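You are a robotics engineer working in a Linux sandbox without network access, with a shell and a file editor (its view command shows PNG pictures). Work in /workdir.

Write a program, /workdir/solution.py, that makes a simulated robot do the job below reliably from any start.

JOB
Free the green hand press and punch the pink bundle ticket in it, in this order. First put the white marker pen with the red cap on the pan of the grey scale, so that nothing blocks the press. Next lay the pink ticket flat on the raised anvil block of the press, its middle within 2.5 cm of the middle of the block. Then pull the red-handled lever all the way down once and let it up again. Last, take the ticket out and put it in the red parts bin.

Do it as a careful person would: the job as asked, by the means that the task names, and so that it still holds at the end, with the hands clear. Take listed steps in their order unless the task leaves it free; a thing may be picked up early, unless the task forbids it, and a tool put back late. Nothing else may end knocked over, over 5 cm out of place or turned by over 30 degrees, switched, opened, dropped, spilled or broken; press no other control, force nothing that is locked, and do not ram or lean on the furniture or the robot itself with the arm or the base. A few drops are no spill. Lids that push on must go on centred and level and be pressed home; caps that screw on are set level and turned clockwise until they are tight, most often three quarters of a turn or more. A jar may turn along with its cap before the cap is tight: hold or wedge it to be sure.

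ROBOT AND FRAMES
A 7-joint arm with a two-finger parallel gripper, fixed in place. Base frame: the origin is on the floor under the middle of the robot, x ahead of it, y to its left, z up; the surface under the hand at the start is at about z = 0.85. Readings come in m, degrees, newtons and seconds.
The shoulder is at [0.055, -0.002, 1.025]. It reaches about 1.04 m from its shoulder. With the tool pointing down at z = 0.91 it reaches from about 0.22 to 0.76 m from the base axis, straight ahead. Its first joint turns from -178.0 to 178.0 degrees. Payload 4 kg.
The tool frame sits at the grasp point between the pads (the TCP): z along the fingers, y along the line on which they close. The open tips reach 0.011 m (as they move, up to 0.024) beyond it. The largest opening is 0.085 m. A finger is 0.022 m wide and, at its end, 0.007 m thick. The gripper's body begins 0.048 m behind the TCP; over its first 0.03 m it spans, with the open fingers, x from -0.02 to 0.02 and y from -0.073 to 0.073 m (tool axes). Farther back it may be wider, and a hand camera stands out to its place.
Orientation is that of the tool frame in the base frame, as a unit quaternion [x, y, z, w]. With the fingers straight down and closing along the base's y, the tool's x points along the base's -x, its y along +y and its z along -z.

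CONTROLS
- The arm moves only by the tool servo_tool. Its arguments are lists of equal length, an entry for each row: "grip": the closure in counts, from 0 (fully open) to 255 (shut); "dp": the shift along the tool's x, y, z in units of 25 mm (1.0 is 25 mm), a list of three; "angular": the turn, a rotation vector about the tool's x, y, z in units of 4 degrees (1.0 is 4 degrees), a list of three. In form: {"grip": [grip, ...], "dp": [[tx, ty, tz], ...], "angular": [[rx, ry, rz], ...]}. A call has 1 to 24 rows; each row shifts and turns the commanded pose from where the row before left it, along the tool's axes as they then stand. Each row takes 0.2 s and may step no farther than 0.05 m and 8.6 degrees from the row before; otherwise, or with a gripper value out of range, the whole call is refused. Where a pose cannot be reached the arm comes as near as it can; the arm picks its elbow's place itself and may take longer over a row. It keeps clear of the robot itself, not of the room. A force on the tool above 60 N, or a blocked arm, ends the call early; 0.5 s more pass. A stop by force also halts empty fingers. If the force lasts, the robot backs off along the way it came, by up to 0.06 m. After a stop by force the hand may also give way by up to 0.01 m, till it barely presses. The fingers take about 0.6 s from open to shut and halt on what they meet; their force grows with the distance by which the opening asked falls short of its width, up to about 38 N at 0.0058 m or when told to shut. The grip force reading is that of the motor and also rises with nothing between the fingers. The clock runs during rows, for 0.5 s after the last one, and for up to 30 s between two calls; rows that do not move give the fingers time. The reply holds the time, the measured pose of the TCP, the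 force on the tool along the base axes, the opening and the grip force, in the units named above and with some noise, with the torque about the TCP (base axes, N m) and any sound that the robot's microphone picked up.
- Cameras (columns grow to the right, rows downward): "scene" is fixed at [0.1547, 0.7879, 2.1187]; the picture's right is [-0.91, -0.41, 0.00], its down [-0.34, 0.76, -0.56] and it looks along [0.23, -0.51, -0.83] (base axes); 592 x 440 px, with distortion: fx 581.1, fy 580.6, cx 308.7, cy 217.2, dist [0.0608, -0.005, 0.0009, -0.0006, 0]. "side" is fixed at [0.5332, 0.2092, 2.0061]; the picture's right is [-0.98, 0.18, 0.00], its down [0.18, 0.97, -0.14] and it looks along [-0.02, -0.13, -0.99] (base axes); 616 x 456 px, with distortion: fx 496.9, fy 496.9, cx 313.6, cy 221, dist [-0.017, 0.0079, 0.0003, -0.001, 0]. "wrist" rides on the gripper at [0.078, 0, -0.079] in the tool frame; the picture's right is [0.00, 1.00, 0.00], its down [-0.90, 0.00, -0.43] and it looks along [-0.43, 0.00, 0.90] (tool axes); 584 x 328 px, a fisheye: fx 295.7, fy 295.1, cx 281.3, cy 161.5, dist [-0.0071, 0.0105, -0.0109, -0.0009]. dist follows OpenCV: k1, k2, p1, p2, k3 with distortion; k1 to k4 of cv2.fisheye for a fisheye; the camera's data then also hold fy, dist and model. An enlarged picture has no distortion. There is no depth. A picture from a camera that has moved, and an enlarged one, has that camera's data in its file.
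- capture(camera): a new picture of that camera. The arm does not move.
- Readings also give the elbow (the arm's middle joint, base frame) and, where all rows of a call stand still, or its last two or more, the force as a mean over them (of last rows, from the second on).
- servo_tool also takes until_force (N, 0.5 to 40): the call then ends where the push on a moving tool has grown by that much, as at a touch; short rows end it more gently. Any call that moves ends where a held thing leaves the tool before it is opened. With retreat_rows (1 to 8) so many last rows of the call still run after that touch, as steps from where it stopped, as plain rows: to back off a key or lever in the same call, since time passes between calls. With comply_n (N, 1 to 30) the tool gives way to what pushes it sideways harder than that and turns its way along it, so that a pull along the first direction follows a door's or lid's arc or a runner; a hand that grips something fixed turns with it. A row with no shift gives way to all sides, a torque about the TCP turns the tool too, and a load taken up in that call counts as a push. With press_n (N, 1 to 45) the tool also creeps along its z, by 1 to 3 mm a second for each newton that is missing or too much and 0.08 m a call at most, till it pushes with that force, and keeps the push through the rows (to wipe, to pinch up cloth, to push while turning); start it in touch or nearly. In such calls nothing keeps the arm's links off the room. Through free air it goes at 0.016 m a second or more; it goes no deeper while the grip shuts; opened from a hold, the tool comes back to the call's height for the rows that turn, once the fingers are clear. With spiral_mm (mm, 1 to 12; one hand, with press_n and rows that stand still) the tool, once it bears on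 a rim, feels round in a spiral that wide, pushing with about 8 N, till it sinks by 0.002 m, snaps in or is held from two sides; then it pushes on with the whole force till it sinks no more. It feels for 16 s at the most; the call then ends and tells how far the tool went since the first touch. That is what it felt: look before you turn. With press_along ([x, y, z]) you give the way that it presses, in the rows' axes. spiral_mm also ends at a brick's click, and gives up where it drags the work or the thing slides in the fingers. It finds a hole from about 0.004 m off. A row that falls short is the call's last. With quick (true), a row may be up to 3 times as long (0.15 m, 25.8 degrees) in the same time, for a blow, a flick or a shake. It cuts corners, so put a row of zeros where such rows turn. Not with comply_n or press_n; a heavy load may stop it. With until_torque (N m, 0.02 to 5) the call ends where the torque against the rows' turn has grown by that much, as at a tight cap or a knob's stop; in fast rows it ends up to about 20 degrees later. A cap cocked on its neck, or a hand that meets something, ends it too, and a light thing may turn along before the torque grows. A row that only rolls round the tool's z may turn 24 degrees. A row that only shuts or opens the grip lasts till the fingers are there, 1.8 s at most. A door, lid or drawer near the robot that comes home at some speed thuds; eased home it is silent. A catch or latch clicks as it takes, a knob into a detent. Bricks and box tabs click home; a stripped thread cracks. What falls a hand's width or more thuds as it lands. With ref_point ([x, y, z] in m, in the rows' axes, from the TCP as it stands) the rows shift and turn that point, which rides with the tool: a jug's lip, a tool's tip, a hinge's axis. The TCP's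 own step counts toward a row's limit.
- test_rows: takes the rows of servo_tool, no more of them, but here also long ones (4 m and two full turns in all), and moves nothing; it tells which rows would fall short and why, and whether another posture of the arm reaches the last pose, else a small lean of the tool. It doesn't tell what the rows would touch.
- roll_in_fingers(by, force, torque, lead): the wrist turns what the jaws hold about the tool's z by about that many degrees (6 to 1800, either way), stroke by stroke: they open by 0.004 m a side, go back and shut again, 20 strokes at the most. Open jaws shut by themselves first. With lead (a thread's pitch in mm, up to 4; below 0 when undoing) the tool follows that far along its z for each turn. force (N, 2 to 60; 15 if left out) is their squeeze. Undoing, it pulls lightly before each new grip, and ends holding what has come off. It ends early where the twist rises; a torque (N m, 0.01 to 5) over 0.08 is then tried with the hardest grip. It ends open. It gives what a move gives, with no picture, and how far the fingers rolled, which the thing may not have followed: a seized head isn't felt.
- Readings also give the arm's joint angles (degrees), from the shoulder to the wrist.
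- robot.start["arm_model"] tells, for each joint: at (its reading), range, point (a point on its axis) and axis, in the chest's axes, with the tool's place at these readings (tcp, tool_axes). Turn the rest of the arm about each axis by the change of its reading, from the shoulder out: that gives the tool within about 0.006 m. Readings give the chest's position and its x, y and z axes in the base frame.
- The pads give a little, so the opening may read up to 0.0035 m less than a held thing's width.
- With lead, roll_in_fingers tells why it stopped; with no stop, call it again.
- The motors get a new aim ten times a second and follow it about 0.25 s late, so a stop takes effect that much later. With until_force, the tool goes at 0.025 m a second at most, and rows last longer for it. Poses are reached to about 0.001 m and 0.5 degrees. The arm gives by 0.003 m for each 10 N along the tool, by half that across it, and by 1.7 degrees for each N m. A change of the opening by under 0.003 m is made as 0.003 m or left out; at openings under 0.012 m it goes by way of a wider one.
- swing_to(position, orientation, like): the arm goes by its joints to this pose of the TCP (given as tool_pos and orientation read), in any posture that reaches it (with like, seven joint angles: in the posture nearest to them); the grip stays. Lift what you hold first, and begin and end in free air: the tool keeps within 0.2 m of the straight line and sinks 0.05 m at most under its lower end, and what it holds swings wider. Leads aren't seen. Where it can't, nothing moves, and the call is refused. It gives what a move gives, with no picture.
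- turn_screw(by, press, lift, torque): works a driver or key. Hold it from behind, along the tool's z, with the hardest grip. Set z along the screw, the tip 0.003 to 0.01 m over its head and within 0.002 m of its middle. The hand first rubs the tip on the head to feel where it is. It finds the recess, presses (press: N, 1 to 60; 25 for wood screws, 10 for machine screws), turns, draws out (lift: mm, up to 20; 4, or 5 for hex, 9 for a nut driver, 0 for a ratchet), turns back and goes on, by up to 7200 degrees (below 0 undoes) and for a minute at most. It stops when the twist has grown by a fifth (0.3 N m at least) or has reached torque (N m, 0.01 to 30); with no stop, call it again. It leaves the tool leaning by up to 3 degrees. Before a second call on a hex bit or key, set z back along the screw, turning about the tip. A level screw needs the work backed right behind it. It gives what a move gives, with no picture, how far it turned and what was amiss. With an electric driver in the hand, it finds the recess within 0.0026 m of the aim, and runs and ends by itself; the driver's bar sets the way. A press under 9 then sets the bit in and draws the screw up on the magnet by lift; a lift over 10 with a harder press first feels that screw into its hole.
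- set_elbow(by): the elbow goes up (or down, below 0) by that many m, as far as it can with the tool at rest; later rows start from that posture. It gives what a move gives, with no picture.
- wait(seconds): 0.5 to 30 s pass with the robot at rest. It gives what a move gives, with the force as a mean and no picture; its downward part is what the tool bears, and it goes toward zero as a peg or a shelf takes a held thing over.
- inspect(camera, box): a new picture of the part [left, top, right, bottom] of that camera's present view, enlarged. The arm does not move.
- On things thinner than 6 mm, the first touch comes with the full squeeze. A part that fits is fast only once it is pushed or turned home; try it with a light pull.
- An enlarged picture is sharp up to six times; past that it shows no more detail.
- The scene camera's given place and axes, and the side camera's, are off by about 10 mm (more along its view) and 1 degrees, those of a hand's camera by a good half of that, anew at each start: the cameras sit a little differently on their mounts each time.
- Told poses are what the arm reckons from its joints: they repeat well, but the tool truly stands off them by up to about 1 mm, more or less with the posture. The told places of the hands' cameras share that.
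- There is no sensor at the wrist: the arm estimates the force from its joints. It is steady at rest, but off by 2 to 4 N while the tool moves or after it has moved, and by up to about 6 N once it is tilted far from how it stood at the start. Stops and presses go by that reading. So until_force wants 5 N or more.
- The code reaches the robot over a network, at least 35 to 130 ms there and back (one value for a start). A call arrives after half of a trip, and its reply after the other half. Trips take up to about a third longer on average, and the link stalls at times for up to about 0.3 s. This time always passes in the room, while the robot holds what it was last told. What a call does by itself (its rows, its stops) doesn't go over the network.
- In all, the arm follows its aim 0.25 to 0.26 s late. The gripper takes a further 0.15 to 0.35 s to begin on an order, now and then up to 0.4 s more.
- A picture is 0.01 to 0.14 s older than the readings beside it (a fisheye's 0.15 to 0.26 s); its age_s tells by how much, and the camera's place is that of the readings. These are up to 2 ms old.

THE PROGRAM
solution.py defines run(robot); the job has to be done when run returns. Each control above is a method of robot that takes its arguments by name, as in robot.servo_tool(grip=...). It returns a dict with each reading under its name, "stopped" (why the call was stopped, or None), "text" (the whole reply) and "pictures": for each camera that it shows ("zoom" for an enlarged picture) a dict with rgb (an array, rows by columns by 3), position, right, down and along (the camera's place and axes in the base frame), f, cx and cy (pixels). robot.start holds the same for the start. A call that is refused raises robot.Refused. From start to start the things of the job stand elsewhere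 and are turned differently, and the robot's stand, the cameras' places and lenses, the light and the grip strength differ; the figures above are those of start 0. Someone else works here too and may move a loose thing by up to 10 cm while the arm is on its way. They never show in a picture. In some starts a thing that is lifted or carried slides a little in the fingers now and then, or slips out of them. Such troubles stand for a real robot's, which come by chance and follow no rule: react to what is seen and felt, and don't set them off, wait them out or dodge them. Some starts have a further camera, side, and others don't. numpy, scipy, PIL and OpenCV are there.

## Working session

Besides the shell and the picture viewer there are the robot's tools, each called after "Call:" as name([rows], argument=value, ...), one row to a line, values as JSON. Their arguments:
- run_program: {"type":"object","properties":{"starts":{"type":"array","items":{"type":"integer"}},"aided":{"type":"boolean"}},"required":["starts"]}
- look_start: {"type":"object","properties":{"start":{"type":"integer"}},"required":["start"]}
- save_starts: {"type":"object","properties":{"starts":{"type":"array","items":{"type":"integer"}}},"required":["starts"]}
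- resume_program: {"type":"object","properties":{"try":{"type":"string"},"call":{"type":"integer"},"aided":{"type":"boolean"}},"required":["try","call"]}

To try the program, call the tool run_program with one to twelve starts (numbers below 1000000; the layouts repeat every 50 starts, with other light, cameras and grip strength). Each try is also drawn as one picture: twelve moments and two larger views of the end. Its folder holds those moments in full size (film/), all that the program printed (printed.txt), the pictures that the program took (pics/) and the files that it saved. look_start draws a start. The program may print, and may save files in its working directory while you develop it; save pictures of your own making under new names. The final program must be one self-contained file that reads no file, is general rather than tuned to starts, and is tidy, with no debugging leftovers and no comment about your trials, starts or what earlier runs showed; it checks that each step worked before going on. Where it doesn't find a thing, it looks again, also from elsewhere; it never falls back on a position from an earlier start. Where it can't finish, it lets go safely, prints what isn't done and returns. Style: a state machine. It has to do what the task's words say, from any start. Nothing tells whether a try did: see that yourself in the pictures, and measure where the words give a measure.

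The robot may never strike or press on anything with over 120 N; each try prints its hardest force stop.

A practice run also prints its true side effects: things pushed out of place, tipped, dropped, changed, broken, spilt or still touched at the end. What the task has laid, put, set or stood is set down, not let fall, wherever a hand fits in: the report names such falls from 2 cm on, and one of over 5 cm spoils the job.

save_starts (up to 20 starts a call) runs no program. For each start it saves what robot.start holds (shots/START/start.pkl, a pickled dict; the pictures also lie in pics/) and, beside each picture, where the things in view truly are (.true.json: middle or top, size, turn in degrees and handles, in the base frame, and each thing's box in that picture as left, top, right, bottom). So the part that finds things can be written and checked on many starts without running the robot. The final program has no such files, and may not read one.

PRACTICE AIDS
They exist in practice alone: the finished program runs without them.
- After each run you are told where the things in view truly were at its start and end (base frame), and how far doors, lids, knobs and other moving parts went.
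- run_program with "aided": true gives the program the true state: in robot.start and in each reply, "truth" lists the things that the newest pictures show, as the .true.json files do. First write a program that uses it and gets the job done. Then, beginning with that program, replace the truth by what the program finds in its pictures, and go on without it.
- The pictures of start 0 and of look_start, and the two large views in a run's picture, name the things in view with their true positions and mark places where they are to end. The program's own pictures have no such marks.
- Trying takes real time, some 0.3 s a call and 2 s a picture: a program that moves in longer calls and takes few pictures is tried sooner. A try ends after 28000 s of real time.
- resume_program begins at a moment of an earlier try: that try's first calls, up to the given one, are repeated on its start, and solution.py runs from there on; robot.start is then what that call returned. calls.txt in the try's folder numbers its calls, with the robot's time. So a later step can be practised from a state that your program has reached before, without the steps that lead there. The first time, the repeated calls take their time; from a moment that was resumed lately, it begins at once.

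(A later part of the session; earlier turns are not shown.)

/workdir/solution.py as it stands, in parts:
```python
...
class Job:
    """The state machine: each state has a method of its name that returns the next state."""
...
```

```bash
cd /workdir/runs/047_start1001 && ls && echo ---- && cat printed.txt | cut -c1-220 | head -80 && echo ---- && wc -l calls.txt && cut -c1-200 calls.txt | head -220
```

```text
calls.txt
film
film.png
pics
printed.txt
solution.py
----
BIN_TICKET: what the hand held slipped out of the fingers
BIN_TICKET: what the hand held slipped out of the fingers
----
255 calls.txt
1 0.9 s servo_tool
2 1.0 s capture
3 4.6 s swing_to
4 7.1 s swing_to
5 9.5 s swing_to
6 12.0 s swing_to
7 12.1 s capture
8 15.2 s swing_to
9 17.7 s swing_to
10 20.1 s swing_to
11 22.7 s swing_to
12 25.8 s swing_to
13 28.9 s swing_to
14 28.9 s capture
15 31.2 s swing_to
16 33.2 s swing_to
17 33.3 s capture
18 37.8 s swing_to
19 40.4 s swing_to
20 40.4 s capture
21 42.3 s servo_tool
22 45.6 s swing_to
23 48.4 s swing_to
24 51.2 s swing_to
25 54.1 s swing_to
26 55.9 s swing_to
27 56.0 s capture
28 57.1 s servo_tool
29 59.5 s servo_tool
30 61.1 s servo_tool
31 62.6 s servo_tool
32 64.2 s servo_tool
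33 66.9 s swing_to
34 68.7 s swing_to
35 68.8 s capture
36 70.2 s servo_tool
37 72.7 s servo_tool
38 74.8 s servo_tool
39 76.4 s servo_tool
40 76.4 s capture
41 78.8 s servo_tool
42 78.9 s capture
43 81.7 s swing_to
44 84.1 s swing_to
45 84.1 s capture
46 87.3 s swing_to
47 87.3 s capture
48 88.9 s servo_tool
49 90.1 s servo_tool
50 91.9 s servo_tool
51 92.0 s capture
52 96.6 s servo_tool
53 97.6 s servo_tool
54 98.3 s servo_tool
55 99.3 s servo_tool
56 99.4 s capture
57 100.2 s servo_tool
58 101.4 s servo_tool
59 103.3 s servo_tool
60 103.3 s capture
61 106.4 s servo_tool
62 107.3 s servo_tool
63 108.1 s servo_tool
64 108.9 s servo_tool
65 108.9 s capture
66 110.6 s servo_tool
67 113.1 s swing_to
68 115.9 s swing_to
69 116.0 s capture
70 117.5 s servo_tool
71 119.5 s servo_tool
72 122.9 s servo_tool
73 123.8 s servo_tool
74 125.2 s servo_tool
75 126.3 s servo_tool
76 127.0 s servo_tool
77 128.6 s servo_tool
78 130.0 s servo_tool
79 131.1 s servo_tool
80 134.1 s servo_tool
81 135.5 s servo_tool
82 137.0 s servo_tool
83 138.4 s servo_tool
84 140.7 s swing_to
85 143.1 s swing_to
86 143.2 s capture
87 144.8 s servo_tool
88 147.8 s swing_to
89 150.6 s swing_to
90 153.3 s swing_to
91 156.1 s swing_to
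92 159.2 s swing_to
93 160.8 s servo_tool
94 162.3 s servo_tool
95 167.1 s servo_tool
96 168.7 s servo_tool
97 169.8 s servo_tool
98 171.0 s servo_tool
99 175.9 s servo_tool
100 177.7 s servo_tool
101 179.3 s servo_tool
102 180.1 s servo_tool
103 181.4 s servo_tool
104 184.4 s swing_to
105 187.5 s swing_to
106 190.6 s swing_to
107 192.1 s swing_to
108 192.2 s capture
109 194.0 s servo_tool
110 197.3 s swing_to
111 200.1 s swing_to
112 200.2 s capture
113 201.8 s servo_tool
114 203.7 s servo_tool
115 207.1 s servo_tool
116 207.8 s servo_tool
117 209.0 s servo_tool
118 210.8 s servo_tool
119 214.9 s swing_to
120 216.5 s servo_tool
121 218.0 s servo_tool
122 220.8 s swing_to
123 223.4 s swing_to
124 223.5 s capture
125 225.8 s servo_tool
126 225.8 s capture
127 228.7 s servo_tool
128 231.9 s swing_to
129 233.1 s servo_tool
130 236.8 s servo_tool
131 241.6 s servo_tool
132 243.1 s servo_tool
133 244.9 s servo_tool
134 247.2 s swing_to
135 247.3 s capture
136 249.9 s swing_to
137 252.0 s swing_to
138 252.1 s capture
139 253.7 s servo_tool
140 254.8 s servo_tool
141 256.8 s servo_tool
142 256.8 s capture
143 258.4 s servo_tool
144 259.5 s servo_tool
145 261.2 s servo_tool
146 261.3 s capture
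147 263.1 s servo_tool
148 265.1 s servo_tool
149 265.2 s capture
150 267.1 s servo_tool
151 267.1 s capture
152 269.9 s swing_to
153 270.0 s capture
154 271.5 s servo_tool
155 272.7 s servo_tool
156 274.6 s servo_tool
157 274.6 s capture
158 279.3 s servo_tool
159 280.2 s servo_tool
160 281.0 s servo_tool
161 281.8 s servo_tool
162 281.8 s capture
163 283.1 s servo_tool
164 284.3 s servo_tool
165 286.3 s servo_tool
166 286.4 s capture
167 289.8 s servo_tool
168 290.7 s servo_tool
169 291.4 s servo_tool
170 292.2 s servo_tool
171 292.3 s capture
172 293.3 s servo_tool
173 294.5 s servo_tool
174 296.4 s servo_tool
175 296.4 s capture
176 299.3 s servo_tool
177 300.2 s servo_tool
178 301.1 s servo_tool
179 301.8 s servo_tool
180 301.9 s capture
181 302.9 s servo_tool
182 304.1 s servo_tool
183 305.9 s servo_tool
184 306.0 s capture
185 309.3 s servo_tool
186 310.1 s servo_tool
187 310.9 s servo_tool
188 311.6 s servo_tool
189 311.7 s capture
190 312.9 s servo_tool
191 314.1 s servo_tool
192 315.9 s servo_tool
193 315.9 s capture
194 319.5 s servo_tool
195 320.3 s servo_tool
196 321.1 s servo_tool
197 321.8 s servo_tool
198 321.9 s capture
199 323.1 s servo_tool
200 324.2 s servo_tool
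201 326.1 s servo_tool
202 326.2 s capture
203 329.0 s servo_tool
204 329.9 s servo_tool
205 330.7 s servo_tool
206 331.5 s servo_tool
207 331.5 s capture
208 332.4 s servo_tool
209 333.5 s servo_tool
210 335.5 s servo_tool
211 335.5 s capture
212 338.4 s servo_tool
213 339.2 s servo_tool
214 340.0 s servo_tool
215 340.7 s servo_tool
216 340.8 s capture
217 341.6 s servo_tool
218 342.8 s servo_tool
219 344.6 s servo_tool
220 344.7 s capture
```

```bash
cd /workdir/runs && for d in 047_*; do echo "== $d"; cut -c1-200 $d/printed.txt | tail -12; done
```

```text
== 047_start1001
BIN_TICKET: what the hand held slipped out of the fingers
BIN_TICKET: what the hand held slipped out of the fingers
== 047_start1006
== 047_start1012
== 047_start1019
== 047_start1023
== 047_start1026
BIN_TICKET: what the hand held slipped out of the fingers
== 047_start1031
== 047_start1038
== 047_start1041
BIN_TICKET: what the hand held slipped out of the fingers
== 047_start1049
```

View /workdir/runs/047_start1001/film.png

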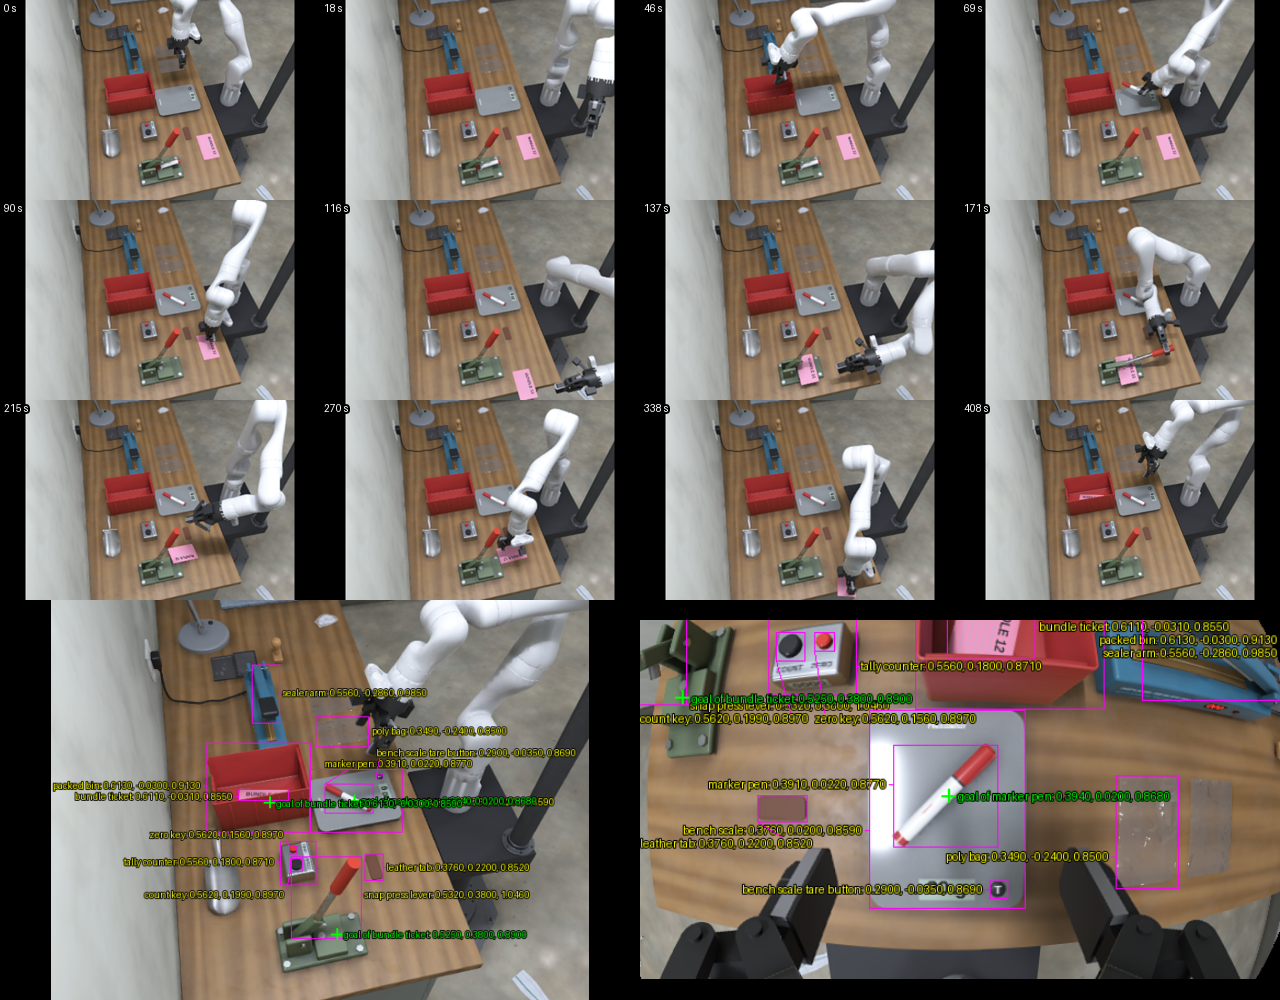

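```bash
cd /workdir && sed -n 220,256p runs/047_start1001/calls.txt; ls runs/047_start1001/pics | head -100; cat dev/bt.sh; ls src; grep -n "stopped" solution.py
```

```text
220 344.7 s capture
221 347.5 s servo_tool
222 348.5 s servo_tool
223 349.2 s servo_tool
224 350.0 s servo_tool
225 350.1 s capture
226 351.5 s servo_tool
227 354.4 s swing_to
228 357.1 s swing_to
229 360.2 s swing_to
230 363.4 s swing_to
231 363.5 s capture
232 365.1 s servo_tool
233 367.0 s servo_tool
234 371.4 s servo_tool
235 372.4 s servo_tool
236 373.7 s servo_tool
237 376.9 s swing_to
238 379.1 s swing_to
239 381.8 s swing_to
240 384.9 s swing_to
241 386.4 s swing_to
242 389.6 s servo_tool
243 390.3 s servo_tool
244 391.1 s servo_tool
245 391.2 s capture
246 392.4 s servo_tool
247 394.0 s servo_tool
248 395.4 s servo_tool
249 398.4 s swing_to
250 401.2 s swing_to
251 404.0 s swing_to
252 404.1 s capture
253 405.2 s servo_tool
254 407.8 s swing_to
255 407.9 s capture
000_scene.json
000_scene.png
000_side.json
000_side.png
000_wrist.json
000_wrist.png
002_scene.json
002_scene.png
008_wrist.json
008_wrist.png
018_wrist.json
018_wrist.png
022_wrist.json
022_wrist.png
026_wrist.json
026_wrist.png
035_wrist.json
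035_wrist.png
046_wrist.json
046_wrist.png
052_wrist.json
052_wrist.png
054_scene.json
054_scene.png
058_wrist.json
058_wrist.png
060_wrist.json
060_wrist.png
065_wrist.json
065_wrist.png
071_wrist.json
071_wrist.png
076_wrist.json
076_wrist.png
082_wrist.json
082_wrist.png
087_wrist.json
087_wrist.png
107_wrist.json
107_wrist.png
135_wrist.json
135_wrist.png
139_wrist.json
139_wrist.png
153_wrist.json
153_wrist.png
155_wrist.json
155_wrist.png
166_wrist.json
166_wrist.png
169_wrist.json
169_wrist.png
174_wrist.json
174_wrist.png
178_wrist.json
178_wrist.png
181_wrist.json
181_wrist.png
183_wrist.json
183_wrist.png
186_wrist.json
186_wrist.png
190_wrist.json
190_wrist.png
195_wrist.json
195_wrist.png
200_wrist.json
200_wrist.png
205_wrist.json
205_wrist.png
209_wrist.json
209_wrist.png
215_wrist.json
215_wrist.png
219_wrist.json
219_wrist.png
224_wrist.json
224_wrist.png
228_wrist.json
228_wrist.png
234_wrist.json
234_wrist.png
238_wrist.json
238_wrist.png
243_wrist.json
243_wrist.png
247_wrist.json
247_wrist.png
253_wrist.json
253_wrist.png
257_wrist.json
257_wrist.png
262_wrist.json
262_wrist.png
269_wrist.json
269_wrist.png
285_wrist.json
285_wrist.png
293_wrist.json
293_wrist.png
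#!/bin/bash
# bt.sh [clean] : build solution.py (with the logging hook unless "clean")
cd /workdir
cat src/10_base.py src/20_arm.py src/30_sight.py src/40_slide.py src/50_job.py > solution.py
[ "$1" = clean ] || cat dev/hook.py >> solution.py
cd /tmp && python3 -c "
import runpy; runpy.run_path('/workdir/solution.py'); print('built')"
10_base.py
20_arm.py
30_sight.py
40_slide.py
50_job.py
290:            self.aim = self.pose if self.reading["stopped"] else part[-1]
291:            if self.reading["stopped"]:
297:        if self.load is not None and "left the tool" in (self.reading["stopped"] or ""):
302:        """Goes along the poses in rows; tells whether something stopped it."""
309:            stopped = self.follow([pose], step)
311:            if not stopped and distance < 0.0015 and angle < 1:
415:                        raise Trouble("the arm was stopped: " + self.reading["stopped"])
443:        if self.reading["stopped"]:
444:            raise Trouble("the arm was stopped: " + self.reading["stopped"])
1584:        stopped = self.arm.follow([hand(a, flip) for a in np.linspace(2.5, asked, 21)])
1585:        while not stopped and asked < LEVER_TRAVEL + 10:
1588:            stopped = self.arm.follow([hand(asked, flip)], step=0.002)
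```

```bash
cd /workdir && cat dev/hook.py; sed -n 270,330p solution.py; sed -n 1560,1610p solution.py
```

```text
# ======== dev hook
import sys as _sys, time as _time, traceback as _tb
np.set_printoptions(precision=1, suppress=True, linewidth=200)
import json as _json
_LOG = open('log.txt', 'w'); _SHOTS = open('shots.txt', 'w')
_S = dict(job=None, truth={}, n=0, t=0, depth=0, lastpic='')
def _log(*a):
    print(*[round(float(x), 3) if isinstance(x, (float, np.floating)) else x for x in a], file=_LOG, flush=True)
class _Robot:
    def __init__(s, robot):
        s._r = robot; s.start = robot.start; s.Refused = robot.Refused; s._note(robot.start)
    def _note(s, r):
        t = r.get('truth')
        if t:
            t = t['things'] if isinstance(t, dict) else t
            _S['truth'].update({k['name']: k for k in t})
        _S['t'] = r.get('t', _S['t'])
    def __getattr__(s, name):
        f = getattr(s._r, name)
        def call(**k):
            _S['n'] += 1
            try: r = f(**k)
            except s.Refused as e:
                _log('   REFUSED', _S['n'], name, str(e)[:200]); raise
            s._note(r)
            if name == 'capture':
                j = _S['job']; out = []
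                t = r.get('truth') or []
                t = t['things'] if isinstance(t, dict) else t
                for q in t:
                    if q['name'] in ('marker pen', 'bundle ticket') and j.press is not None:
                        c = np.array(q['centre']); h = carry(inv(j.arm.pose), c)
                        out.append('%s %s %.0f/%s' % (q['name'].split()[1], np.round(carry(inv(j.press), c) * 1000).astype(int), q['yaw'] - yaw_of(j.press), q.get('tilt')) + (' hand %s' % (h * 1000) if np.linalg.norm(h) < 0.08 and j.arm.width < 0.02 else ''))
                _S['pics'] = _S.get('pics', 0) + 1; idx = _S['n'] + _S['pics']
                _log('  pic', _S['n'], '#%d' % idx, k['camera'], 't', _S['t'], ' | '.join(out))
                L = lambda m: None if m is None else np.round(m, 6).tolist()
                print(_json.dumps(dict(idx=idx, cam=k['camera'], state=_S.get('state'), tool=L(j.arm.pose), w=j.arm.width, load=L(j.arm.load), corr=L(j.eyes.correction), press=L(j.press), true={n: L(_true(n)) for n in ('press', 'scale', 'bin', 'ticket', 'pen')}, tilt={n: _S['truth'].get(n, {}).get('tilt') for n in ('marker pen', 'bundle ticket')})), file=_SHOTS, flush=True)
            if r.get('stopped') and not (k.get('until_force') and 'as was asked' in r['stopped']): _log('   stop', _S['n'], r['stopped'][:150])
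            for w in ('thud', 'click', 'crack'):
                if w in r.get('text', '') and name != 'capture': _log('   sound', _S['n'], [l for l in r['text'].split('\n') if w in l][0][:120])
            return r
        return call
def _true(name):
    T = _S['truth']
    def flat(n, d, z=None):
        k = T[n]; return level(*k.get('centre', k.get('top'))[:2], k['yaw'] + d, BENCH_Z if z is None else k['centre'][2])
    try:
        return dict(press=lambda: flat('snap press anvil', 90), scale=lambda: flat('bench scale', 90), bin=lambda: flat('packed bin', -90), ticket=lambda: flat('bundle ticket', 90, 1), pen=lambda: flat('marker pen', 0, 1))[name]()
    except KeyError: return None
def _err(name, pose):
    t = _true(name); j = _S['job']; s = ''
    if j is not None and j.press is not None:
        l = inv(j.press) @ pose; s = 'at %s yaw %.0f tilt %.0f' % (np.round(l[:3, 3] * 1000).astype(int), yaw_of(l), tilt_of(l))
    if t is not None:
        d = inv(t) @ pose; s += ' ERR %s' % np.r_[d[:3, 3] * 1000, wrap(yaw_of(d))]
    return s
def _wrap(cls, name, after):
    f = getattr(cls, name)
    def g(self, *a, **k):
        t0 = _time.process_time(); _S['depth'] += cls is Shape
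        try: r = f(self, *a, **k)
        finally: _S['depth'] -= cls is Shape
        after(self, r, a, _time.process_time() - t0); return r
    setattr(cls, name, g)
def _fit(s, r, a, dt):
    if not _S['depth']: _log('   fit', s.name, 'shown', r.shown, 'matched', r.matched, _err(s.name, r.pose))
_wrap(Shape, 'fit', _fit)
_wrap(Shape, 'find', lambda s, r, a, dt: _log('   find', s.name, *(('shown', r.shown, 'matched', r.matched, _err(s.name, r.pose)) if r else ('NONE',)), 'cpu %.1f' % dt))
_wrap(Arm, 'touch', lambda s, r, a, dt: _log('   touch', _S['n'], r, 'left %.1f' % (1000 * gap(s.pose, a[0])[0]), 'F', s.force))
_wrap(Job, 'close_on', lambda s, r, a, dt: _log('   closed', _S['n'], s.arm.width))
_wrap(Job, 'drag', lambda s, r, a, dt: _log('   drag', _S['n'], a[0] * (1000, 1000, 1), '->', a[1] * (1000, 1000, 1), '' if r else 'MOVED'))
_wrap(Job, 'track', lambda s, r, a, dt: _log('   track', None if r is None else (r - a[0]) * (1000, 1000, 1)))
_wrap(Job, 'begin', lambda s, r, a, dt: _log('   begin', _S['n'], r, 'of', len(a[0]), 'q', np.round(s.arm.joints).astype(int), 'cpu %.1f' % dt))
_wrap(Bench, '__init__', lambda s, r, a, dt: _log('   bench left', s.left, 'front', s.front))
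_wrap(Eyes, 'calibrate', lambda s, r, a, dt: _log('   correction', s.correction[:3, 3] * 1000, Rotation.from_matrix(s.correction[:3, :3]).as_rotvec(degrees=True)))
_wrap(SlidePlan, '__init__', lambda s, r, a, dt: (_log('   plan cpu %.1f' % dt), cv2.imwrite('map%d.png' % _S['n'], np.uint8(np.clip(128 + 2000 * s.bench.free, 0, 255) * (s.bench.free > 0))[::-1, ::-1])))
def _state(name):
    f = getattr(Job, name)
    def g(self):
        _S['job'] = self; _S['state'] = name; _log('STATE', name, 'call', _S['n'], 't', _S['t'])
        try: return f(self)
        except (Trouble, self.arm.robot.Refused) as e:
            _log('TROUBLE', name, e); raise
        except Exception:
            _log('CRASH', _tb.format_exc()); raise
    setattr(Job, name, g)
for _s in State:
    if _s is not State.DONE: _state(_s.name.lower())
_touch0 = Arm.touch
def _touch1(s, pose, *a):
    j = _S['job']
    if _S['state'] == 'free_ticket': _log('   go', *[np.round(carry(inv(j.press), carry(q, fingertip(0) * Z)) * 1000).astype(int) for q in (s.pose, pose)], 'lean %.0f' % (180 - tilt_of(pose)))
    return _touch0(s, pose, *a)
Arm.touch = _touch1
_swing0 = Arm._swing
def _swing1(s, q):
    a = s.joints; j = _S['job']; ok = _swing0(s, q)
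    if not ok: _log('   refused from', np.round(a).astype(int), 'to', np.round(q).astype(int))
    elif s.load is not None and j.press is not None:
        way = carry(inv(j.press) @ s.chain.forward(np.linspace(a, q, 3)[1:])[0], s.load[:, :3].mean(axis=0)[None])[:, 0]
        _log('   carried', *np.round(way * 1000).astype(int), 'q', np.round(s.joints).astype(int))
    return ok
Arm._swing = _swing1
def run(robot):
    job = Job(_Robot(robot)); job.run()
    _log('END t', _S['t'], 'calls', _S['n'], 'cpu %.0f' % _time.process_time(), job.pen_placed, job.punched, job.binned)

    @property
    def width(self):
        return self.reading["grip_width"]

    def balls(self):
        hand = hand_balls(np.clip(self.width, 0, FULL_OPENING))
        return hand if self.load is None else np.vstack([hand, self.load])

    def _servo(self, poses, openings, **options):
        """Sends one row for each pose; tells whether the rows were cut short."""
        counts = [round(255 * max(0, 1 - opening / FULL_OPENING)) for opening in openings]
        for first in range(0, len(poses), 24):
            part = poses[first:first + 24]
            steps = [inv(a) @ b for a, b in zip([self.aim] + part, part)]
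            self.reading = self.robot.servo_tool(
                grip=counts[first:first + 24],
                dp=[(s[:3, 3] / 0.025).tolist() for s in steps],
                angular=[(Rotation.from_matrix(s[:3, :3]).as_rotvec(degrees=True) / 4).tolist()
                         for s in steps], **options)
            self.aim = self.pose if self.reading["stopped"] else part[-1]
            if self.reading["stopped"]:
                self._mind_load()
                return True
        return False

    def _mind_load(self):
        if self.load is not None and "left the tool" in (self.reading["stopped"] or ""):
            self.load = None
            raise Trouble("what the hand held slipped out of the fingers")

    def follow(self, poses, step=0.03, degrees=7.0, settle=0, **options):
        """Goes along the poses in rows; tells whether something stopped it."""
        rows = [self.aim] * settle + subdivide([self.aim, *poses], step, degrees)
        return self._servo(rows, [self.opening] * len(rows), **options)

    def move(self, pose, step=0.03, slack=0.004):
        """Goes straight through free air, and makes sure that it gets there."""
        for _ in range(3):
            stopped = self.follow([pose], step)
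            distance, angle = gap(self.pose, pose)
            if not stopped and distance < 0.0015 and angle < 1:
                return
            self.aim = self.pose
            if np.linalg.norm(self.force) > 25:
                break
        if distance > slack or angle > 500 * slack:
            raise Trouble("the hand did not get where it was sent")

    def touch(self, pose, force=5.0):
        """Creeps toward the pose; tells whether it met something."""
        return self.follow([pose], step=0.003, until_force=force)

    def grip(self, opening, rows=2):
        """Sets the opening, evenly over that many rows."""
        openings = np.linspace(self.opening, opening, rows + 1)[1:] if rows > 2 else [opening] * 2
        self.opening = opening
        self._servo([self.aim] * len(openings), list(openings))

    def choose(self, routines, room, balls, preferences=0.0, enough=0.02):
        """Picks the best of several hand paths (lists of poses); gives its index and first posture.
        self.way_out = [hand(-0.06, 0.008 * end, 0.001), hand(-0.1, 0.008 * end, 0.08)]
        self.back_out()
        return State.FIND_TICKET

    def pull_lever(self):
        """Takes the handle from the side, follows its arc till it stops, and brings it back up."""
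        def hand(pulled, flip):
            grasp = frame((LEVER_GRIP, -0.005, 0), Y, -X) @ turn(Z, flip)
            return self.press @ lever_pose(pulled) @ grasp

        def pulled():
            x, _, z = carry(inv(self.press @ lever_pose(0)), self.arm.pose[:3, 3])
            return np.degrees(np.arctan2(z, x))

        self.arm.grip(0.07)
        routines = [[hand(0, flip) @ shift(-0.09 * Z), *(hand(a, flip) for a in range(0, 56, 11))]
                    for flip in (0, 180)]
        flip = 180 * self.begin(routines, self.room(0, lever=False), hand_balls(0.03))
        self.way_out = [hand(0, flip) @ shift(-0.09 * Z)]
        self.arm.move(hand(0, flip), step=0.02)
        self.arm.grip(0.0)
        if not 0.02 < self.arm.width < 0.034:
            raise Trouble("the fingers did not get the lever's handle")
        asked = LEVER_TRAVEL - 2.5
        stopped = self.arm.follow([hand(a, flip) for a in np.linspace(2.5, asked, 21)])
        while not stopped and asked < LEVER_TRAVEL + 10:
            before = pulled()
            asked += max(1.0, LEVER_TRAVEL - 1 - before)
            stopped = self.arm.follow([hand(asked, flip)], step=0.002)
            if before > LEVER_TRAVEL - 2 and pulled() - before < 0.4:
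                break
        self.punched = pulled() > LEVER_TRAVEL - 3
        self.arm.follow([hand(a, flip) for a in np.linspace(pulled(), 0, 22)])
        self.arm.grip(0.07)
        self.back_out()
        if not self.punched:
            raise Trouble("the lever did not go all the way down")
        return State.FIND_TICKET

    def bin_ticket(self):
        """Stands the ticket on the bin's floor, leaning, and lets it tip over.

        The hand turns downward over clear bench, and then goes straight across to the bin.
        The ticket may slide in the fingers, and buckles if its edge is pushed, so it gets room.
        """
        room, stands, routines, preferences = self.room(0, into_bin=True), [], [], []
        for yaw, lean, pitch, across, along in product(
                (0, 180), (-20, -12, 12, 20), (0, 8, -8), (0.02, 0.035, 0.05), (-0.025, 0, 0.025)):
            rise = BIN_FLOOR + TICKET_HALF[1] * np.sin(np.radians(abs(pitch)))
            edge = turn(Z, yaw) @ shift(along, np.sign(lean) * across, rise)
            middle = edge @ turn(X, 180 + lean) @ turn(Y, pitch) @ shift(-TICKET_HALF[0] * Z)
```

```bash
cd /workdir && cp dev/final_v2.py solution.py && cat >> solution.py <<'EOF'


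# ======== diagnostic: print every stop and every large force
import inspect as _inspect
class _Robot:
    def __init__(s, robot):
        s._r = robot; s.start = robot.start; s.Refused = robot.Refused; s.n = 0
    def __getattr__(s, name):
        f = getattr(s._r, name)
        def call(**k):
            r = f(**k); s.n += 1
            F = r.get('wrist_force')
            big = F is not None and np.linalg.norm(F) > 20
            odd = r.get('stopped') and not (k.get('until_force') and 'as was asked' in r['stopped'])
            if name != 'capture' and (big or odd):
                fr, names = _inspect.currentframe().f_back, []
                while fr is not None and len(names) < 6:
                    names.append('%s:%d' % (fr.f_code.co_name, fr.f_lineno)); fr = fr.f_back
                print(s.n, name, 't', r.get('t'), 'pos', r.get('tool_pos'), 'F', F, 'w', r.get('grip_width'), '|', r.get('stopped'), '|', ' < '.join(names))
            return r
        return call
def run(robot):
    Job(_Robot(robot)).run()
EOF
python3 -m py_compile solution.py && echo ok; tail -8 dev/final_v2.py
```

```text
ok
        a, b, c, d = x - inset, y - inset, x + outer, y + outer
        blocks += [((a, -d, 0), (c, d, height)), ((-c, -d, 0), (-a, d, height)),
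                   ((-c, b, 0), (c, d, height)), ((-c, -d, 0), (c, -b, height))]
    return blocks


def run(robot):
    Job(robot).run()
```

Call:
run_program(starts=[1001])

```text
start 1001: the program ran to its end; ended at 279 s after 153 calls; force stops 0; side effects: none; picture: runs/048_start1001/film.png
truly, at the start (base frame, m): marker pen middle [0.523, 0.379, 0.907], turned 1.0 degrees; bench scale pan top [0.394, 0.02, 0.868], turned -90.0 degrees; bundle ticket middle [0.299, 0.308, 0.851], turned 90.0 degrees; snap press anvil top [0.541, 0.38, 0.89], turned -90.0 degrees; snap press lever middle [0.532, 0.38, 1.046], turned to -55.0 degrees (shut -55.0, open 0.0); packed bin middle [0.613, -0.03, 0.912], turned 90.0 degrees; bench scale middle [0.376, 0.02, 0.859], turned -90.0 degrees; bench scale tare button middle [0.29, -0.035, 0.869], slid to -0.0 (shut 0.0, open 0.002); zero key middle [0.562, 0.156, 0.897], slid to -0.0 (shut 0.0, open 0.005); sealer arm middle [0.556, -0.286, 0.985], turned to -16.0 degrees (shut -16.0, open 0.0); poly bag middle [0.349, -0.24, 0.85], its own corners [[0.276, -0.19, 0.85], [0.276, -0.29, 0.851], [0.416, -0.29, 0.85], [0.416, -0.19, 0.85]], 100% lying open; leather tab middle [0.376, 0.22, 0.852], turned -90.0 degrees; count key middle [0.562, 0.199, 0.897], slid to -0.0 (shut 0.0, open 0.005); tally counter middle [0.556, 0.18, 0.871], turned -90.0 degrees; bag sealer middle [0.556, -0.32, 0.9], turned -90.0 degrees
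truly, at the end (base frame, m): marker pen middle [0.391, 0.02, 0.877], turned -46.0 degrees; bench scale pan top [0.394, 0.02, 0.868], turned -90.0 degrees; bundle ticket middle [0.607, -0.001, 0.855], turned -180.0 degrees; snap press anvil top [0.541, 0.38, 0.89], turned -90.0 degrees; snap press lever middle [0.532, 0.38, 1.046], turned to -55.0 degrees (shut -55.0, open 0.0); packed bin middle [0.613, -0.03, 0.913], turned 90.0 degrees; bench scale middle [0.376, 0.02, 0.859], turned -90.0 degrees; bench scale tare button middle [0.29, -0.035, 0.869], slid to -0.0 (shut 0.0, open 0.002); zero key middle [0.562, 0.156, 0.897], slid to -0.0 (shut 0.0, open 0.005); leather tab middle [0.376, 0.22, 0.852], turned -90.0 degrees; count key middle [0.562, 0.199, 0.897], slid to -0.0 (shut 0.0, open 0.005); tally counter middle [0.556, 0.18, 0.871], turned -90.0 degrees; poly bag middle [0.349, -0.24, 0.85], its own corners [[0.276, -0.19, 0.85], [0.276, -0.29, 0.851], [0.416, -0.29, 0.85], [0.416, -0.19, 0.85]], 100% lying open; sealer arm middle [0.556, -0.286, 0.985], turned to -16.0 degrees (shut -16.0, open 0.0)
truly, parts that move: snap press lever turns from -55 (shut) to 0 (open) degrees: -55 at the start, -55 to 0 on the way, -55 at the end; bench scale tare button slides from 0 (shut) to 2 (open) mm: -0 at the start, -0 to -0 on the way, -0 at the end; zero key slides from 0 (shut) to 5 (open) mm: -0 at the start, -0 to -0 on the way, -0 at the end; sealer arm turns from -16 (shut) to 0 (open) degrees: -16 at the start, -16 to -16 on the way, -16 at the end; count key slides from 0 (shut) to 5 (open) mm: -0 at the start, -0 to -0 on the way, -0 at the end; second left drawer unit drawer slides from 0 (shut) to 475 (open) mm: 0 at the start, 0 to 0 on the way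, 0 at the end
104 servo_tool t 180.7 pos [0.3461, 0.3748, 0.9803] F [5.4, -3.5, 20.9] w 0.0273 | None | _servo:285 < follow:304 < pull_lever:1588 < run:1053 < run:1722 < <module>:75
```

```bash
cd /workdir && cat > solution.py <<'EOF'
def run(robot):
    r = robot.start
    print(r.get("t"), r.get("tool_pos"), r.get("orientation"), r.get("wrist_force"), r.get("grip_width"), r.get("stopped"))
    print(r.get("text", "")[:700])
EOF
grep -n "def free_ticket" -A70 dev/final_v2.py | head -120; sed -n 1610,1660p dev/final_v2.py
```

```text
1381:    def free_ticket(self):
1382-        """Gives a ticket that leans or lies on something one light push toward bare bench."""
1383-        known = [(self.press, b) for b in (PRESS_BASE, PRESS_ANVIL, *PRESS_CHEEKS, *PRESS_BOLTS)]
1384-        heights = self.bench.heights(known + [(self.scale, SCALE_TOP), (self.scale, SCALE_KEY),
1385-                                              (self.pen, PEN_ON_PAN), (self.bin, BIN_BLOCK)])
1386-        pushes = self.slide_plan().pushes(inv(self.press) @ self.ticket, heights)
1387-        pushes = sorted(((gain / 200 - 2 * sum(np.linalg.norm(start - spot) < 0.015
1388-                                               for spot in self.pushed_at), start, end)
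1389-                         for gain, start, end in pushes), key=lambda push: -push[0])[:12]
1390-        if not pushes:
1391-            raise Trouble("the ticket is hemmed in")
1392-        slants = [(0, 0), *product((20, 40), range(0, 360, 60))]
1393-        routines, spots, preferences = [], [], []
1394-        for (merit, *way), (lean, side), flip in product(pushes, slants, range(0, 360, 90)):
1395-            slant = turn(Z, side) @ turn(Y, lean) @ turn(X, 180) @ turn(Z, flip)
1396-            start, end = (self.press @ shift(spot + 0.006 * Z) @ slant @ shift(-fingertip(0) * Z)
1397-                          for spot in way)
1398-            routines.append([shift(0.08 * Z) @ start, start, end])
1399-            spots.append(way[0])
1400-            preferences.append(merit - lean / 40)
1401-        self.arm.grip(0.0)
1402-        balls = hand_balls(0)[hand_balls(0)[:, 3] > 0.01]
1403-        index = self.begin(routines, self.room(0, heights=heights), balls, preferences, 0.008)
1404-        hover, start, end = routines[index]
1405-        self.pushed_at.append(spots[index])
1406-        self.way_out = [hover]
1407-        self.arm.move(shift(0.04 * Z) @ start, step=0.015)
1408-        self.arm.touch(shift(-0.006 * Z) @ start)
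1409-        short = self.arm.pose[2, 3] - start[2, 3]
1410-        if short < 0.008:
1411-            self.arm.touch(shift(short * Z) @ end, 7)
1412-            self.way_out = [shift(0.3 * (start - end)[:3, 3] + 0.07 * Z) @ self.arm.pose]
1413-        self.back_out()
1414-        return State.FIND_TICKET
1415-
1416-    def slide_ticket(self):
1417-        """Drags the ticket with the fingertips till one end overhangs the bench's left edge."""
1418-        place, plan = self.place_of(self.ticket), self.slide_plan()
1419-        path = plan.path(place)
1420-        if self.bench.clearance(path).min() < -0.02:
1421-            raise Trouble("the ticket is hemmed in")
1422-        leg, flip = self.begin_leg(path)
1423-        if leg is None:
1424-            return State.FREE_TICKET
1425-        rest = plan.cost_at(leg[-1])
1426-        for _ in range(40):
1427-            seen = self.track(place)
1428-            if seen is None or not plan.covers(seen):
1429-                return State.FIND_TICKET
1430-            self.ticket = self.pose_at(seen) @ ON_BENCH
1431-            if np.all(np.abs(seen - plan.goal)[:2] < (0.015, 0.004)) and -7 < wrap(seen[2]) < 4:
1432-                return State.PINCH_TICKET
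1433-            place = plan.next_stop(seen, rest)
1434-            if not self.drag(seen, place, flip):
1435-                return State.FIND_TICKET
1436-            self.ticket = self.pose_at(place) @ ON_BENCH
1437-            if rest and plan.cost_at(place) <= rest:
1438-                return State.FIND_TICKET
1439-        raise Trouble("the ticket does not slide to the edge")
1440-
1441-    def begin_leg(self, path):
1442-        """Takes up a posture for as much of the path as it can; gives that, and the hand's flip."""
1443-        balls = np.vstack([hand_balls(0.05), WRIST_BALLS + (0, 0, 0.05, 0)])
1444-        for leg in (path[:count] for count in (len(path), 60, 35, 20, 10, 4)):
1445-            routines = [[self.over(self.pose_at(p, 0.05), flip) for p in (*leg[::6], leg[-1])]
1446-                        for flip in (180, 0)]
1447-            with suppress(Unreachable):
1448-                return leg, (180, 0)[self.begin(routines, self.room(0), balls, (1, 0))]
1449-        return None, None
1450-
1451-    def over(self, spot, flip, opening=0.0):
            middle = edge @ turn(X, 180 + lean) @ turn(Y, pitch) @ shift(-TICKET_HALF[0] * Z)
            stands.append(middle @ shift(-self.in_hand[:3, 3]))
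            tool = self.bin @ stands[-1]
            hover = tool @ shift(-0.2 * Z)
            lookout = hover @ shift(-0.07 * Z) @ turn(Y, 17)
            aside = (carry(self.press, CLEAR_SPOT) - (lookout @ self.in_hand)[:3, 3]) * (1, 1, 0)
            routines.append([shift(aside) @ lookout, lookout, hover, tool])
            spare = min(room.hand_clearance([lookout, hover], self.arm.load).min(), SLIP_ROOM)
            preferences.append(abs(lean) / 60 - abs(pitch) / 16 - 8 * abs(along) + 200 * spare)
        balls = np.vstack([hand_balls(0.028), self.arm.load])
        index = self.begin(routines, room, balls, preferences, 0.015)
        stand = stands[index]
        self.arm.move(routines[index][1])
        self.check_hold()
        pose = self.confirm(BIN, self.bin)
        if pose is None:
            self.bin = self.locate(BIN, self.bin)[0]
            return State.BIN_TICKET
        self.bin, tool = pose, pose @ stand
        self.arm.move(tool @ shift(-0.2 * Z))
        self.way_out = [tool @ shift(-0.2 * Z)]
        self.arm.move(tool @ shift(-0.12 * Z), step=0.025)
        for _ in range(3):
            if not self.arm.touch(tool @ shift(0.03 * Z)):
                raise Trouble("the ticket did not meet the bin's floor")
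            short = (inv(self.arm.pose) @ tool)[2, 3]
            if short < 0.015:
                break
        if short > 0.035:
            raise Trouble("something is in the way into the bin")
        self.let_go(0.028, 6)
        self.ticket = self.bin
        self.back_out()
        return State.FIND_TICKET

    # ------------------------------------------------------------ states: trouble

    def recover(self):
        """Gets the hand clear, and takes the job up again from what is still in it."""
        if self.arm.load is None:
            if self.held:
                below = level(*(self.arm.pose @ self.in_hand)[:2, 3], 0)
                if self.held is PEN:
                    self.pen = below
                else:
                    self.ticket = below
            self.held = None
            self.arm.grip(max(self.arm.width + 0.02, PINCH_OPENING))
        self.back_out()
        if self.bench is None or self.scale is None or self.bin is None:
            return State.FIND_PRESS if self.bench is None else State.SURVEY
```

Call:
resume_program(try="047_start1001", call=131)

```text
start 1001: the program ran to its end; ended at 242 s after 0 calls; force stops 0; side effects: none; picture: runs/049_start1001/film.png
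truly, at the start (base frame, m): marker pen middle [0.523, 0.379, 0.907], turned 1.0 degrees; bench scale pan top [0.394, 0.02, 0.868], turned -90.0 degrees; bundle ticket middle [0.299, 0.308, 0.851], turned 90.0 degrees; snap press anvil top [0.541, 0.38, 0.89], turned -90.0 degrees; snap press lever middle [0.532, 0.38, 1.046], turned to -55.0 degrees (shut -55.0, open 0.0); packed bin middle [0.613, -0.03, 0.912], turned 90.0 degrees; bench scale middle [0.376, 0.02, 0.859], turned -90.0 degrees; bench scale tare button middle [0.29, -0.035, 0.869], slid to -0.0 (shut 0.0, open 0.002); zero key middle [0.562, 0.156, 0.897], slid to -0.0 (shut 0.0, open 0.005); sealer arm middle [0.556, -0.286, 0.985], turned to -16.0 degrees (shut -16.0, open 0.0); poly bag middle [0.349, -0.24, 0.85], its own corners [[0.276, -0.19, 0.85], [0.276, -0.29, 0.851], [0.416, -0.29, 0.85], [0.416, -0.19, 0.85]], 100% lying open; leather tab middle [0.376, 0.22, 0.852], turned -90.0 degrees; count key middle [0.562, 0.199, 0.897], slid to -0.0 (shut 0.0, open 0.005); tally counter middle [0.556, 0.18, 0.871], turned -90.0 degrees; bag sealer middle [0.556, -0.32, 0.9], turned -90.0 degrees
truly, at the end (base frame, m): marker pen middle [0.391, 0.022, 0.877], turned -45.0 degrees; bench scale pan top [0.394, 0.02, 0.868], turned -90.0 degrees; bundle ticket middle [0.383, 0.326, 0.851], turned 2.0 degrees; snap press anvil top [0.541, 0.38, 0.89], turned -90.0 degrees; snap press lever middle [0.532, 0.38, 1.046], turned to -55.0 degrees (shut -55.0, open 0.0); packed bin middle [0.613, -0.03, 0.912], turned 90.0 degrees; leather tab middle [0.376, 0.22, 0.852], turned -90.0 degrees; count key middle [0.562, 0.199, 0.897], slid to -0.0 (shut 0.0, open 0.005); tally counter middle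 [0.556, 0.18, 0.871], turned -90.0 degrees; zero key middle [0.562, 0.156, 0.897], slid to -0.0 (shut 0.0, open 0.005); bench scale middle [0.376, 0.02, 0.859], turned -90.0 degrees; parts scoop middle [0.736, 0.16, 0.871], turned -90.0 degrees; second left drawer unit drawer middle [0.463, 0.149, 0.585], slid to 0.0 (shut 0.0, open 0.475); bench scale tare button middle [0.29, -0.035, 0.869], slid to -0.0 (shut 0.0, open 0.002)
truly, parts that move: snap press lever turns from -55 (shut) to 0 (open) degrees: -55 at the start, -55 to -0 on the way, -55 at the end; bench scale tare button slides from 0 (shut) to 2 (open) mm: -0 at the start, -0 to -0 on the way, -0 at the end; zero key slides from 0 (shut) to 5 (open) mm: -0 at the start, -0 to -0 on the way, -0 at the end; sealer arm turns from -16 (shut) to 0 (open) degrees: -16 at the start, -16 to -16 on the way, -16 at the end; count key slides from 0 (shut) to 5 (open) mm: -0 at the start, -0 to -0 on the way, -0 at the end; second left drawer unit drawer slides from 0 (shut) to 475 (open) mm: 0 at the start, 0 to 0 on the way, 0 at the end
241.6 [0.4426, 0.3028, 0.8858] [0.255, 0.951, 0.167, 0.045] [1.5, 1.1, -1.3] 0.0 None
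t: 241.6
tool_pos: [0.4426, 0.3028, 0.8858]
orientation: [0.255, 0.951, 0.167, 0.045]
wrist_force: [1.5, 1.1, -1.3]
torque: [-0.04, 0.35, 0.1]
grip_width: 0.0
finger_force: 17.1
joint angles: [25.0, 25.5, -10.0, 111.8, -10.3, 25.5, 125.3]
elbow: [0.225, 0.0708, 1.405]
joints allow a turn about the tool's z of: [350.0, -120.0]
chest position: [-0.0001, 0.0002, 1.0248]
chest axes: [[1.0, 0.0, 0.0], [0.0, 1.0, 0.0], [0.0, 0.0, 1.0]]
```

Call:
resume_program(try="047_start1001", call=242)

```text
start 1001: the program ran to its end; ended at 390 s after 0 calls; force stops 1, the hardest at 60 N; side effects: ticket is still touched; picture: runs/050_start1001/film.png
truly, at the start (base frame, m): marker pen middle [0.523, 0.379, 0.907], turned 1.0 degrees; bench scale pan top [0.394, 0.02, 0.868], turned -90.0 degrees; bundle ticket middle [0.299, 0.308, 0.851], turned 90.0 degrees; snap press anvil top [0.541, 0.38, 0.89], turned -90.0 degrees; snap press lever middle [0.532, 0.38, 1.046], turned to -55.0 degrees (shut -55.0, open 0.0); packed bin middle [0.613, -0.03, 0.912], turned 90.0 degrees; bench scale middle [0.376, 0.02, 0.859], turned -90.0 degrees; bench scale tare button middle [0.29, -0.035, 0.869], slid to -0.0 (shut 0.0, open 0.002); zero key middle [0.562, 0.156, 0.897], slid to -0.0 (shut 0.0, open 0.005); sealer arm middle [0.556, -0.286, 0.985], turned to -16.0 degrees (shut -16.0, open 0.0); poly bag middle [0.349, -0.24, 0.85], its own corners [[0.276, -0.19, 0.85], [0.276, -0.29, 0.851], [0.416, -0.29, 0.85], [0.416, -0.19, 0.85]], 100% lying open; leather tab middle [0.376, 0.22, 0.852], turned -90.0 degrees; count key middle [0.562, 0.199, 0.897], slid to -0.0 (shut 0.0, open 0.005); tally counter middle [0.556, 0.18, 0.871], turned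 -90.0 degrees; bag sealer middle [0.556, -0.32, 0.9], turned -90.0 degrees
truly, at the end (base frame, m): marker pen middle [0.391, 0.022, 0.877], turned -45.0 degrees; bench scale pan top [0.394, 0.02, 0.868], turned -90.0 degrees; bundle ticket middle [0.62, -0.091, 1.154], turned 176.0 degrees; snap press anvil top [0.541, 0.38, 0.89], turned -90.0 degrees; snap press lever middle [0.532, 0.38, 1.046], turned to -55.0 degrees (shut -55.0, open 0.0); packed bin middle [0.613, -0.03, 0.912], turned 90.0 degrees; sealer arm middle [0.556, -0.286, 0.985], turned to -16.0 degrees (shut -16.0, open 0.0); bag sealer middle [0.556, -0.32, 0.9], turned -90.0 degrees; zero key middle [0.562, 0.156, 0.897], slid to -0.0 (shut 0.0, open 0.005); bench scale middle [0.376, 0.02, 0.859], turned -90.0 degrees; count key middle [0.562, 0.199, 0.897], slid to -0.0 (shut 0.0, open 0.005); bench scale tare button middle [0.29, -0.035, 0.869], slid to -0.0 (shut 0.0, open 0.002); tally counter middle [0.556, 0.18, 0.871], turned -90.0 degrees; poly bag middle [0.349, -0.24, 0.85], its own corners [[0.276, -0.19, 0.85], [0.276, -0.29, 0.851], [0.416, -0.29, 0.85], [0.416, -0.19, 0.85]], 100% lying open; parts scoop middle [0.736, 0.16, 0.871], turned -90.0 degrees
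truly, parts that move: snap press lever turns from -55 (shut) to 0 (open) degrees: -55 at the start, -55 to -55 on the way, -55 at the end; bench scale tare button slides from 0 (shut) to 2 (open) mm: -0 at the start, -0 to -0 on the way, -0 at the end; zero key slides from 0 (shut) to 5 (open) mm: -0 at the start, -0 to -0 on the way, -0 at the end; sealer arm turns from -16 (shut) to 0 (open) degrees: -16 at the start, -16 to -16 on the way, -16 at the end; count key slides from 0 (shut) to 5 (open) mm: -0 at the start, -0 to -0 on the way, -0 at the end; second left drawer unit drawer slides from 0 (shut) to 475 (open) mm: 0 at the start, 0 to 0 on the way, 0 at the end
389.5 [0.5569, -0.0966, 1.1696] [0.974, -0.021, 0.145, -0.171] [-1.2, 0.6, -0.8] 0.0023 None
t: 389.5
tool_pos: [0.5569, -0.0966, 1.1696]
orientation: [0.974, -0.021, 0.145, -0.171]
wrist_force: [-1.2, 0.6, -0.8]
torque: [-0.16, -0.02, -0.13]
grip_width: 0.0023
finger_force: 15.4
joint angles: [112.4, -35.7, 98.1, 67.5, 18.1, 85.2, -6.6]
elbow: [0.163, -0.2172, 1.37]
joints allow a turn about the tool's z of: [190.0, -210.0]
chest position: [-0.0001, 0.0002, 1.0248]
chest axes: [[1.0, 0.0, 0.0], [0.0, 1.0, 0.0], [0.0, 0.0, 1.0]]
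stops so far: 1, the hardest at 60 N
```

```bash
cd /workdir && cat solution.py && md5sum dev/final_v2.py
```

```text
def run(robot):
    r = robot.start
    print(r.get("t"), r.get("tool_pos"), r.get("orientation"), r.get("wrist_force"), r.get("grip_width"), r.get("stopped"))
    print(r.get("text", "")[:700])
a31b28895d12be1521161711326f367c  dev/final_v2.py
```

Call:
resume_program(try="047_start1001", call=226)

```text
start 1001: the program ran to its end; ended at 352 s after 0 calls; force stops 1, the hardest at 60 N; side effects: none; picture: runs/051_start1001/film.png
truly, at the start (base frame, m): marker pen middle [0.523, 0.379, 0.907], turned 1.0 degrees; bench scale pan top [0.394, 0.02, 0.868], turned -90.0 degrees; bundle ticket middle [0.299, 0.308, 0.851], turned 90.0 degrees; snap press anvil top [0.541, 0.38, 0.89], turned -90.0 degrees; snap press lever middle [0.532, 0.38, 1.046], turned to -55.0 degrees (shut -55.0, open 0.0); packed bin middle [0.613, -0.03, 0.912], turned 90.0 degrees; bench scale middle [0.376, 0.02, 0.859], turned -90.0 degrees; bench scale tare button middle [0.29, -0.035, 0.869], slid to -0.0 (shut 0.0, open 0.002); zero key middle [0.562, 0.156, 0.897], slid to -0.0 (shut 0.0, open 0.005); sealer arm middle [0.556, -0.286, 0.985], turned to -16.0 degrees (shut -16.0, open 0.0); poly bag middle [0.349, -0.24, 0.85], its own corners [[0.276, -0.19, 0.85], [0.276, -0.29, 0.851], [0.416, -0.29, 0.85], [0.416, -0.19, 0.85]], 100% lying open; leather tab middle [0.376, 0.22, 0.852], turned -90.0 degrees; count key middle [0.562, 0.199, 0.897], slid to -0.0 (shut 0.0, open 0.005); tally counter middle [0.556, 0.18, 0.871], turned -90.0 degrees; bag sealer middle [0.556, -0.32, 0.9], turned -90.0 degrees
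truly, at the end (base frame, m): marker pen middle [0.391, 0.022, 0.877], turned -45.0 degrees; bench scale pan top [0.394, 0.02, 0.868], turned -90.0 degrees; bundle ticket middle [0.368, 0.479, 0.851], turned 94.0 degrees; snap press anvil top [0.541, 0.38, 0.89], turned -90.0 degrees; snap press lever middle [0.532, 0.38, 1.046], turned to -55.0 degrees (shut -55.0, open 0.0); packed bin middle [0.613, -0.03, 0.912], turned 90.0 degrees; leather tab middle [0.376, 0.22, 0.852], turned -90.0 degrees; count key middle [0.562, 0.199, 0.897], slid to -0.0 (shut 0.0, open 0.005); tally counter middle [0.556, 0.18, 0.871], turned -90.0 degrees; zero key middle [0.562, 0.156, 0.897], slid to -0.0 (shut 0.0, open 0.005)
truly, parts that move: snap press lever turns from -55 (shut) to 0 (open) degrees: -55 at the start, -55 to -55 on the way, -55 at the end; bench scale tare button slides from 0 (shut) to 2 (open) mm: -0 at the start, -0 to -0 on the way, -0 at the end; zero key slides from 0 (shut) to 5 (open) mm: -0 at the start, -0 to -0 on the way, -0 at the end; sealer arm turns from -16 (shut) to 0 (open) degrees: -16 at the start, -16 to -16 on the way, -16 at the end; count key slides from 0 (shut) to 5 (open) mm: -0 at the start, -0 to -0 on the way, -0 at the end; second left drawer unit drawer slides from 0 (shut) to 475 (open) mm: 0 at the start, 0 to 0 on the way, 0 at the end
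351.5 [0.3632, 0.4789, 0.9241] [-0.004, 1.0, 0.0, 0.001] [0.1, 0.2, -2.7] 0.05 None
t: 351.5
tool_pos: [0.3632, 0.4789, 0.9241]
orientation: [-0.004, 1.0, 0.0, 0.001]
wrist_force: [0.1, 0.2, -2.7]
mean force: [0.13, 0.33, -2.66]
torque: [-0.06, 0.07, 0.04]
grip_width: 0.05
finger_force: 0.0
joint angles: [40.8, 44.9, -34.1, 69.5, 24.6, 72.6, 106.1]
elbow: [0.287, 0.188, 1.325]
joints allow a turn about the tool's z of: [330.0, -80.0]
chest position: [-0.0001, 0.0002, 1.0248]
chest axes: [[1.0, 0.0, 0.0], [0.0, 1.0, 0.0], [0.0, 0.0, 1.0]]
stops so far: 1, the hardest at 60 N
```

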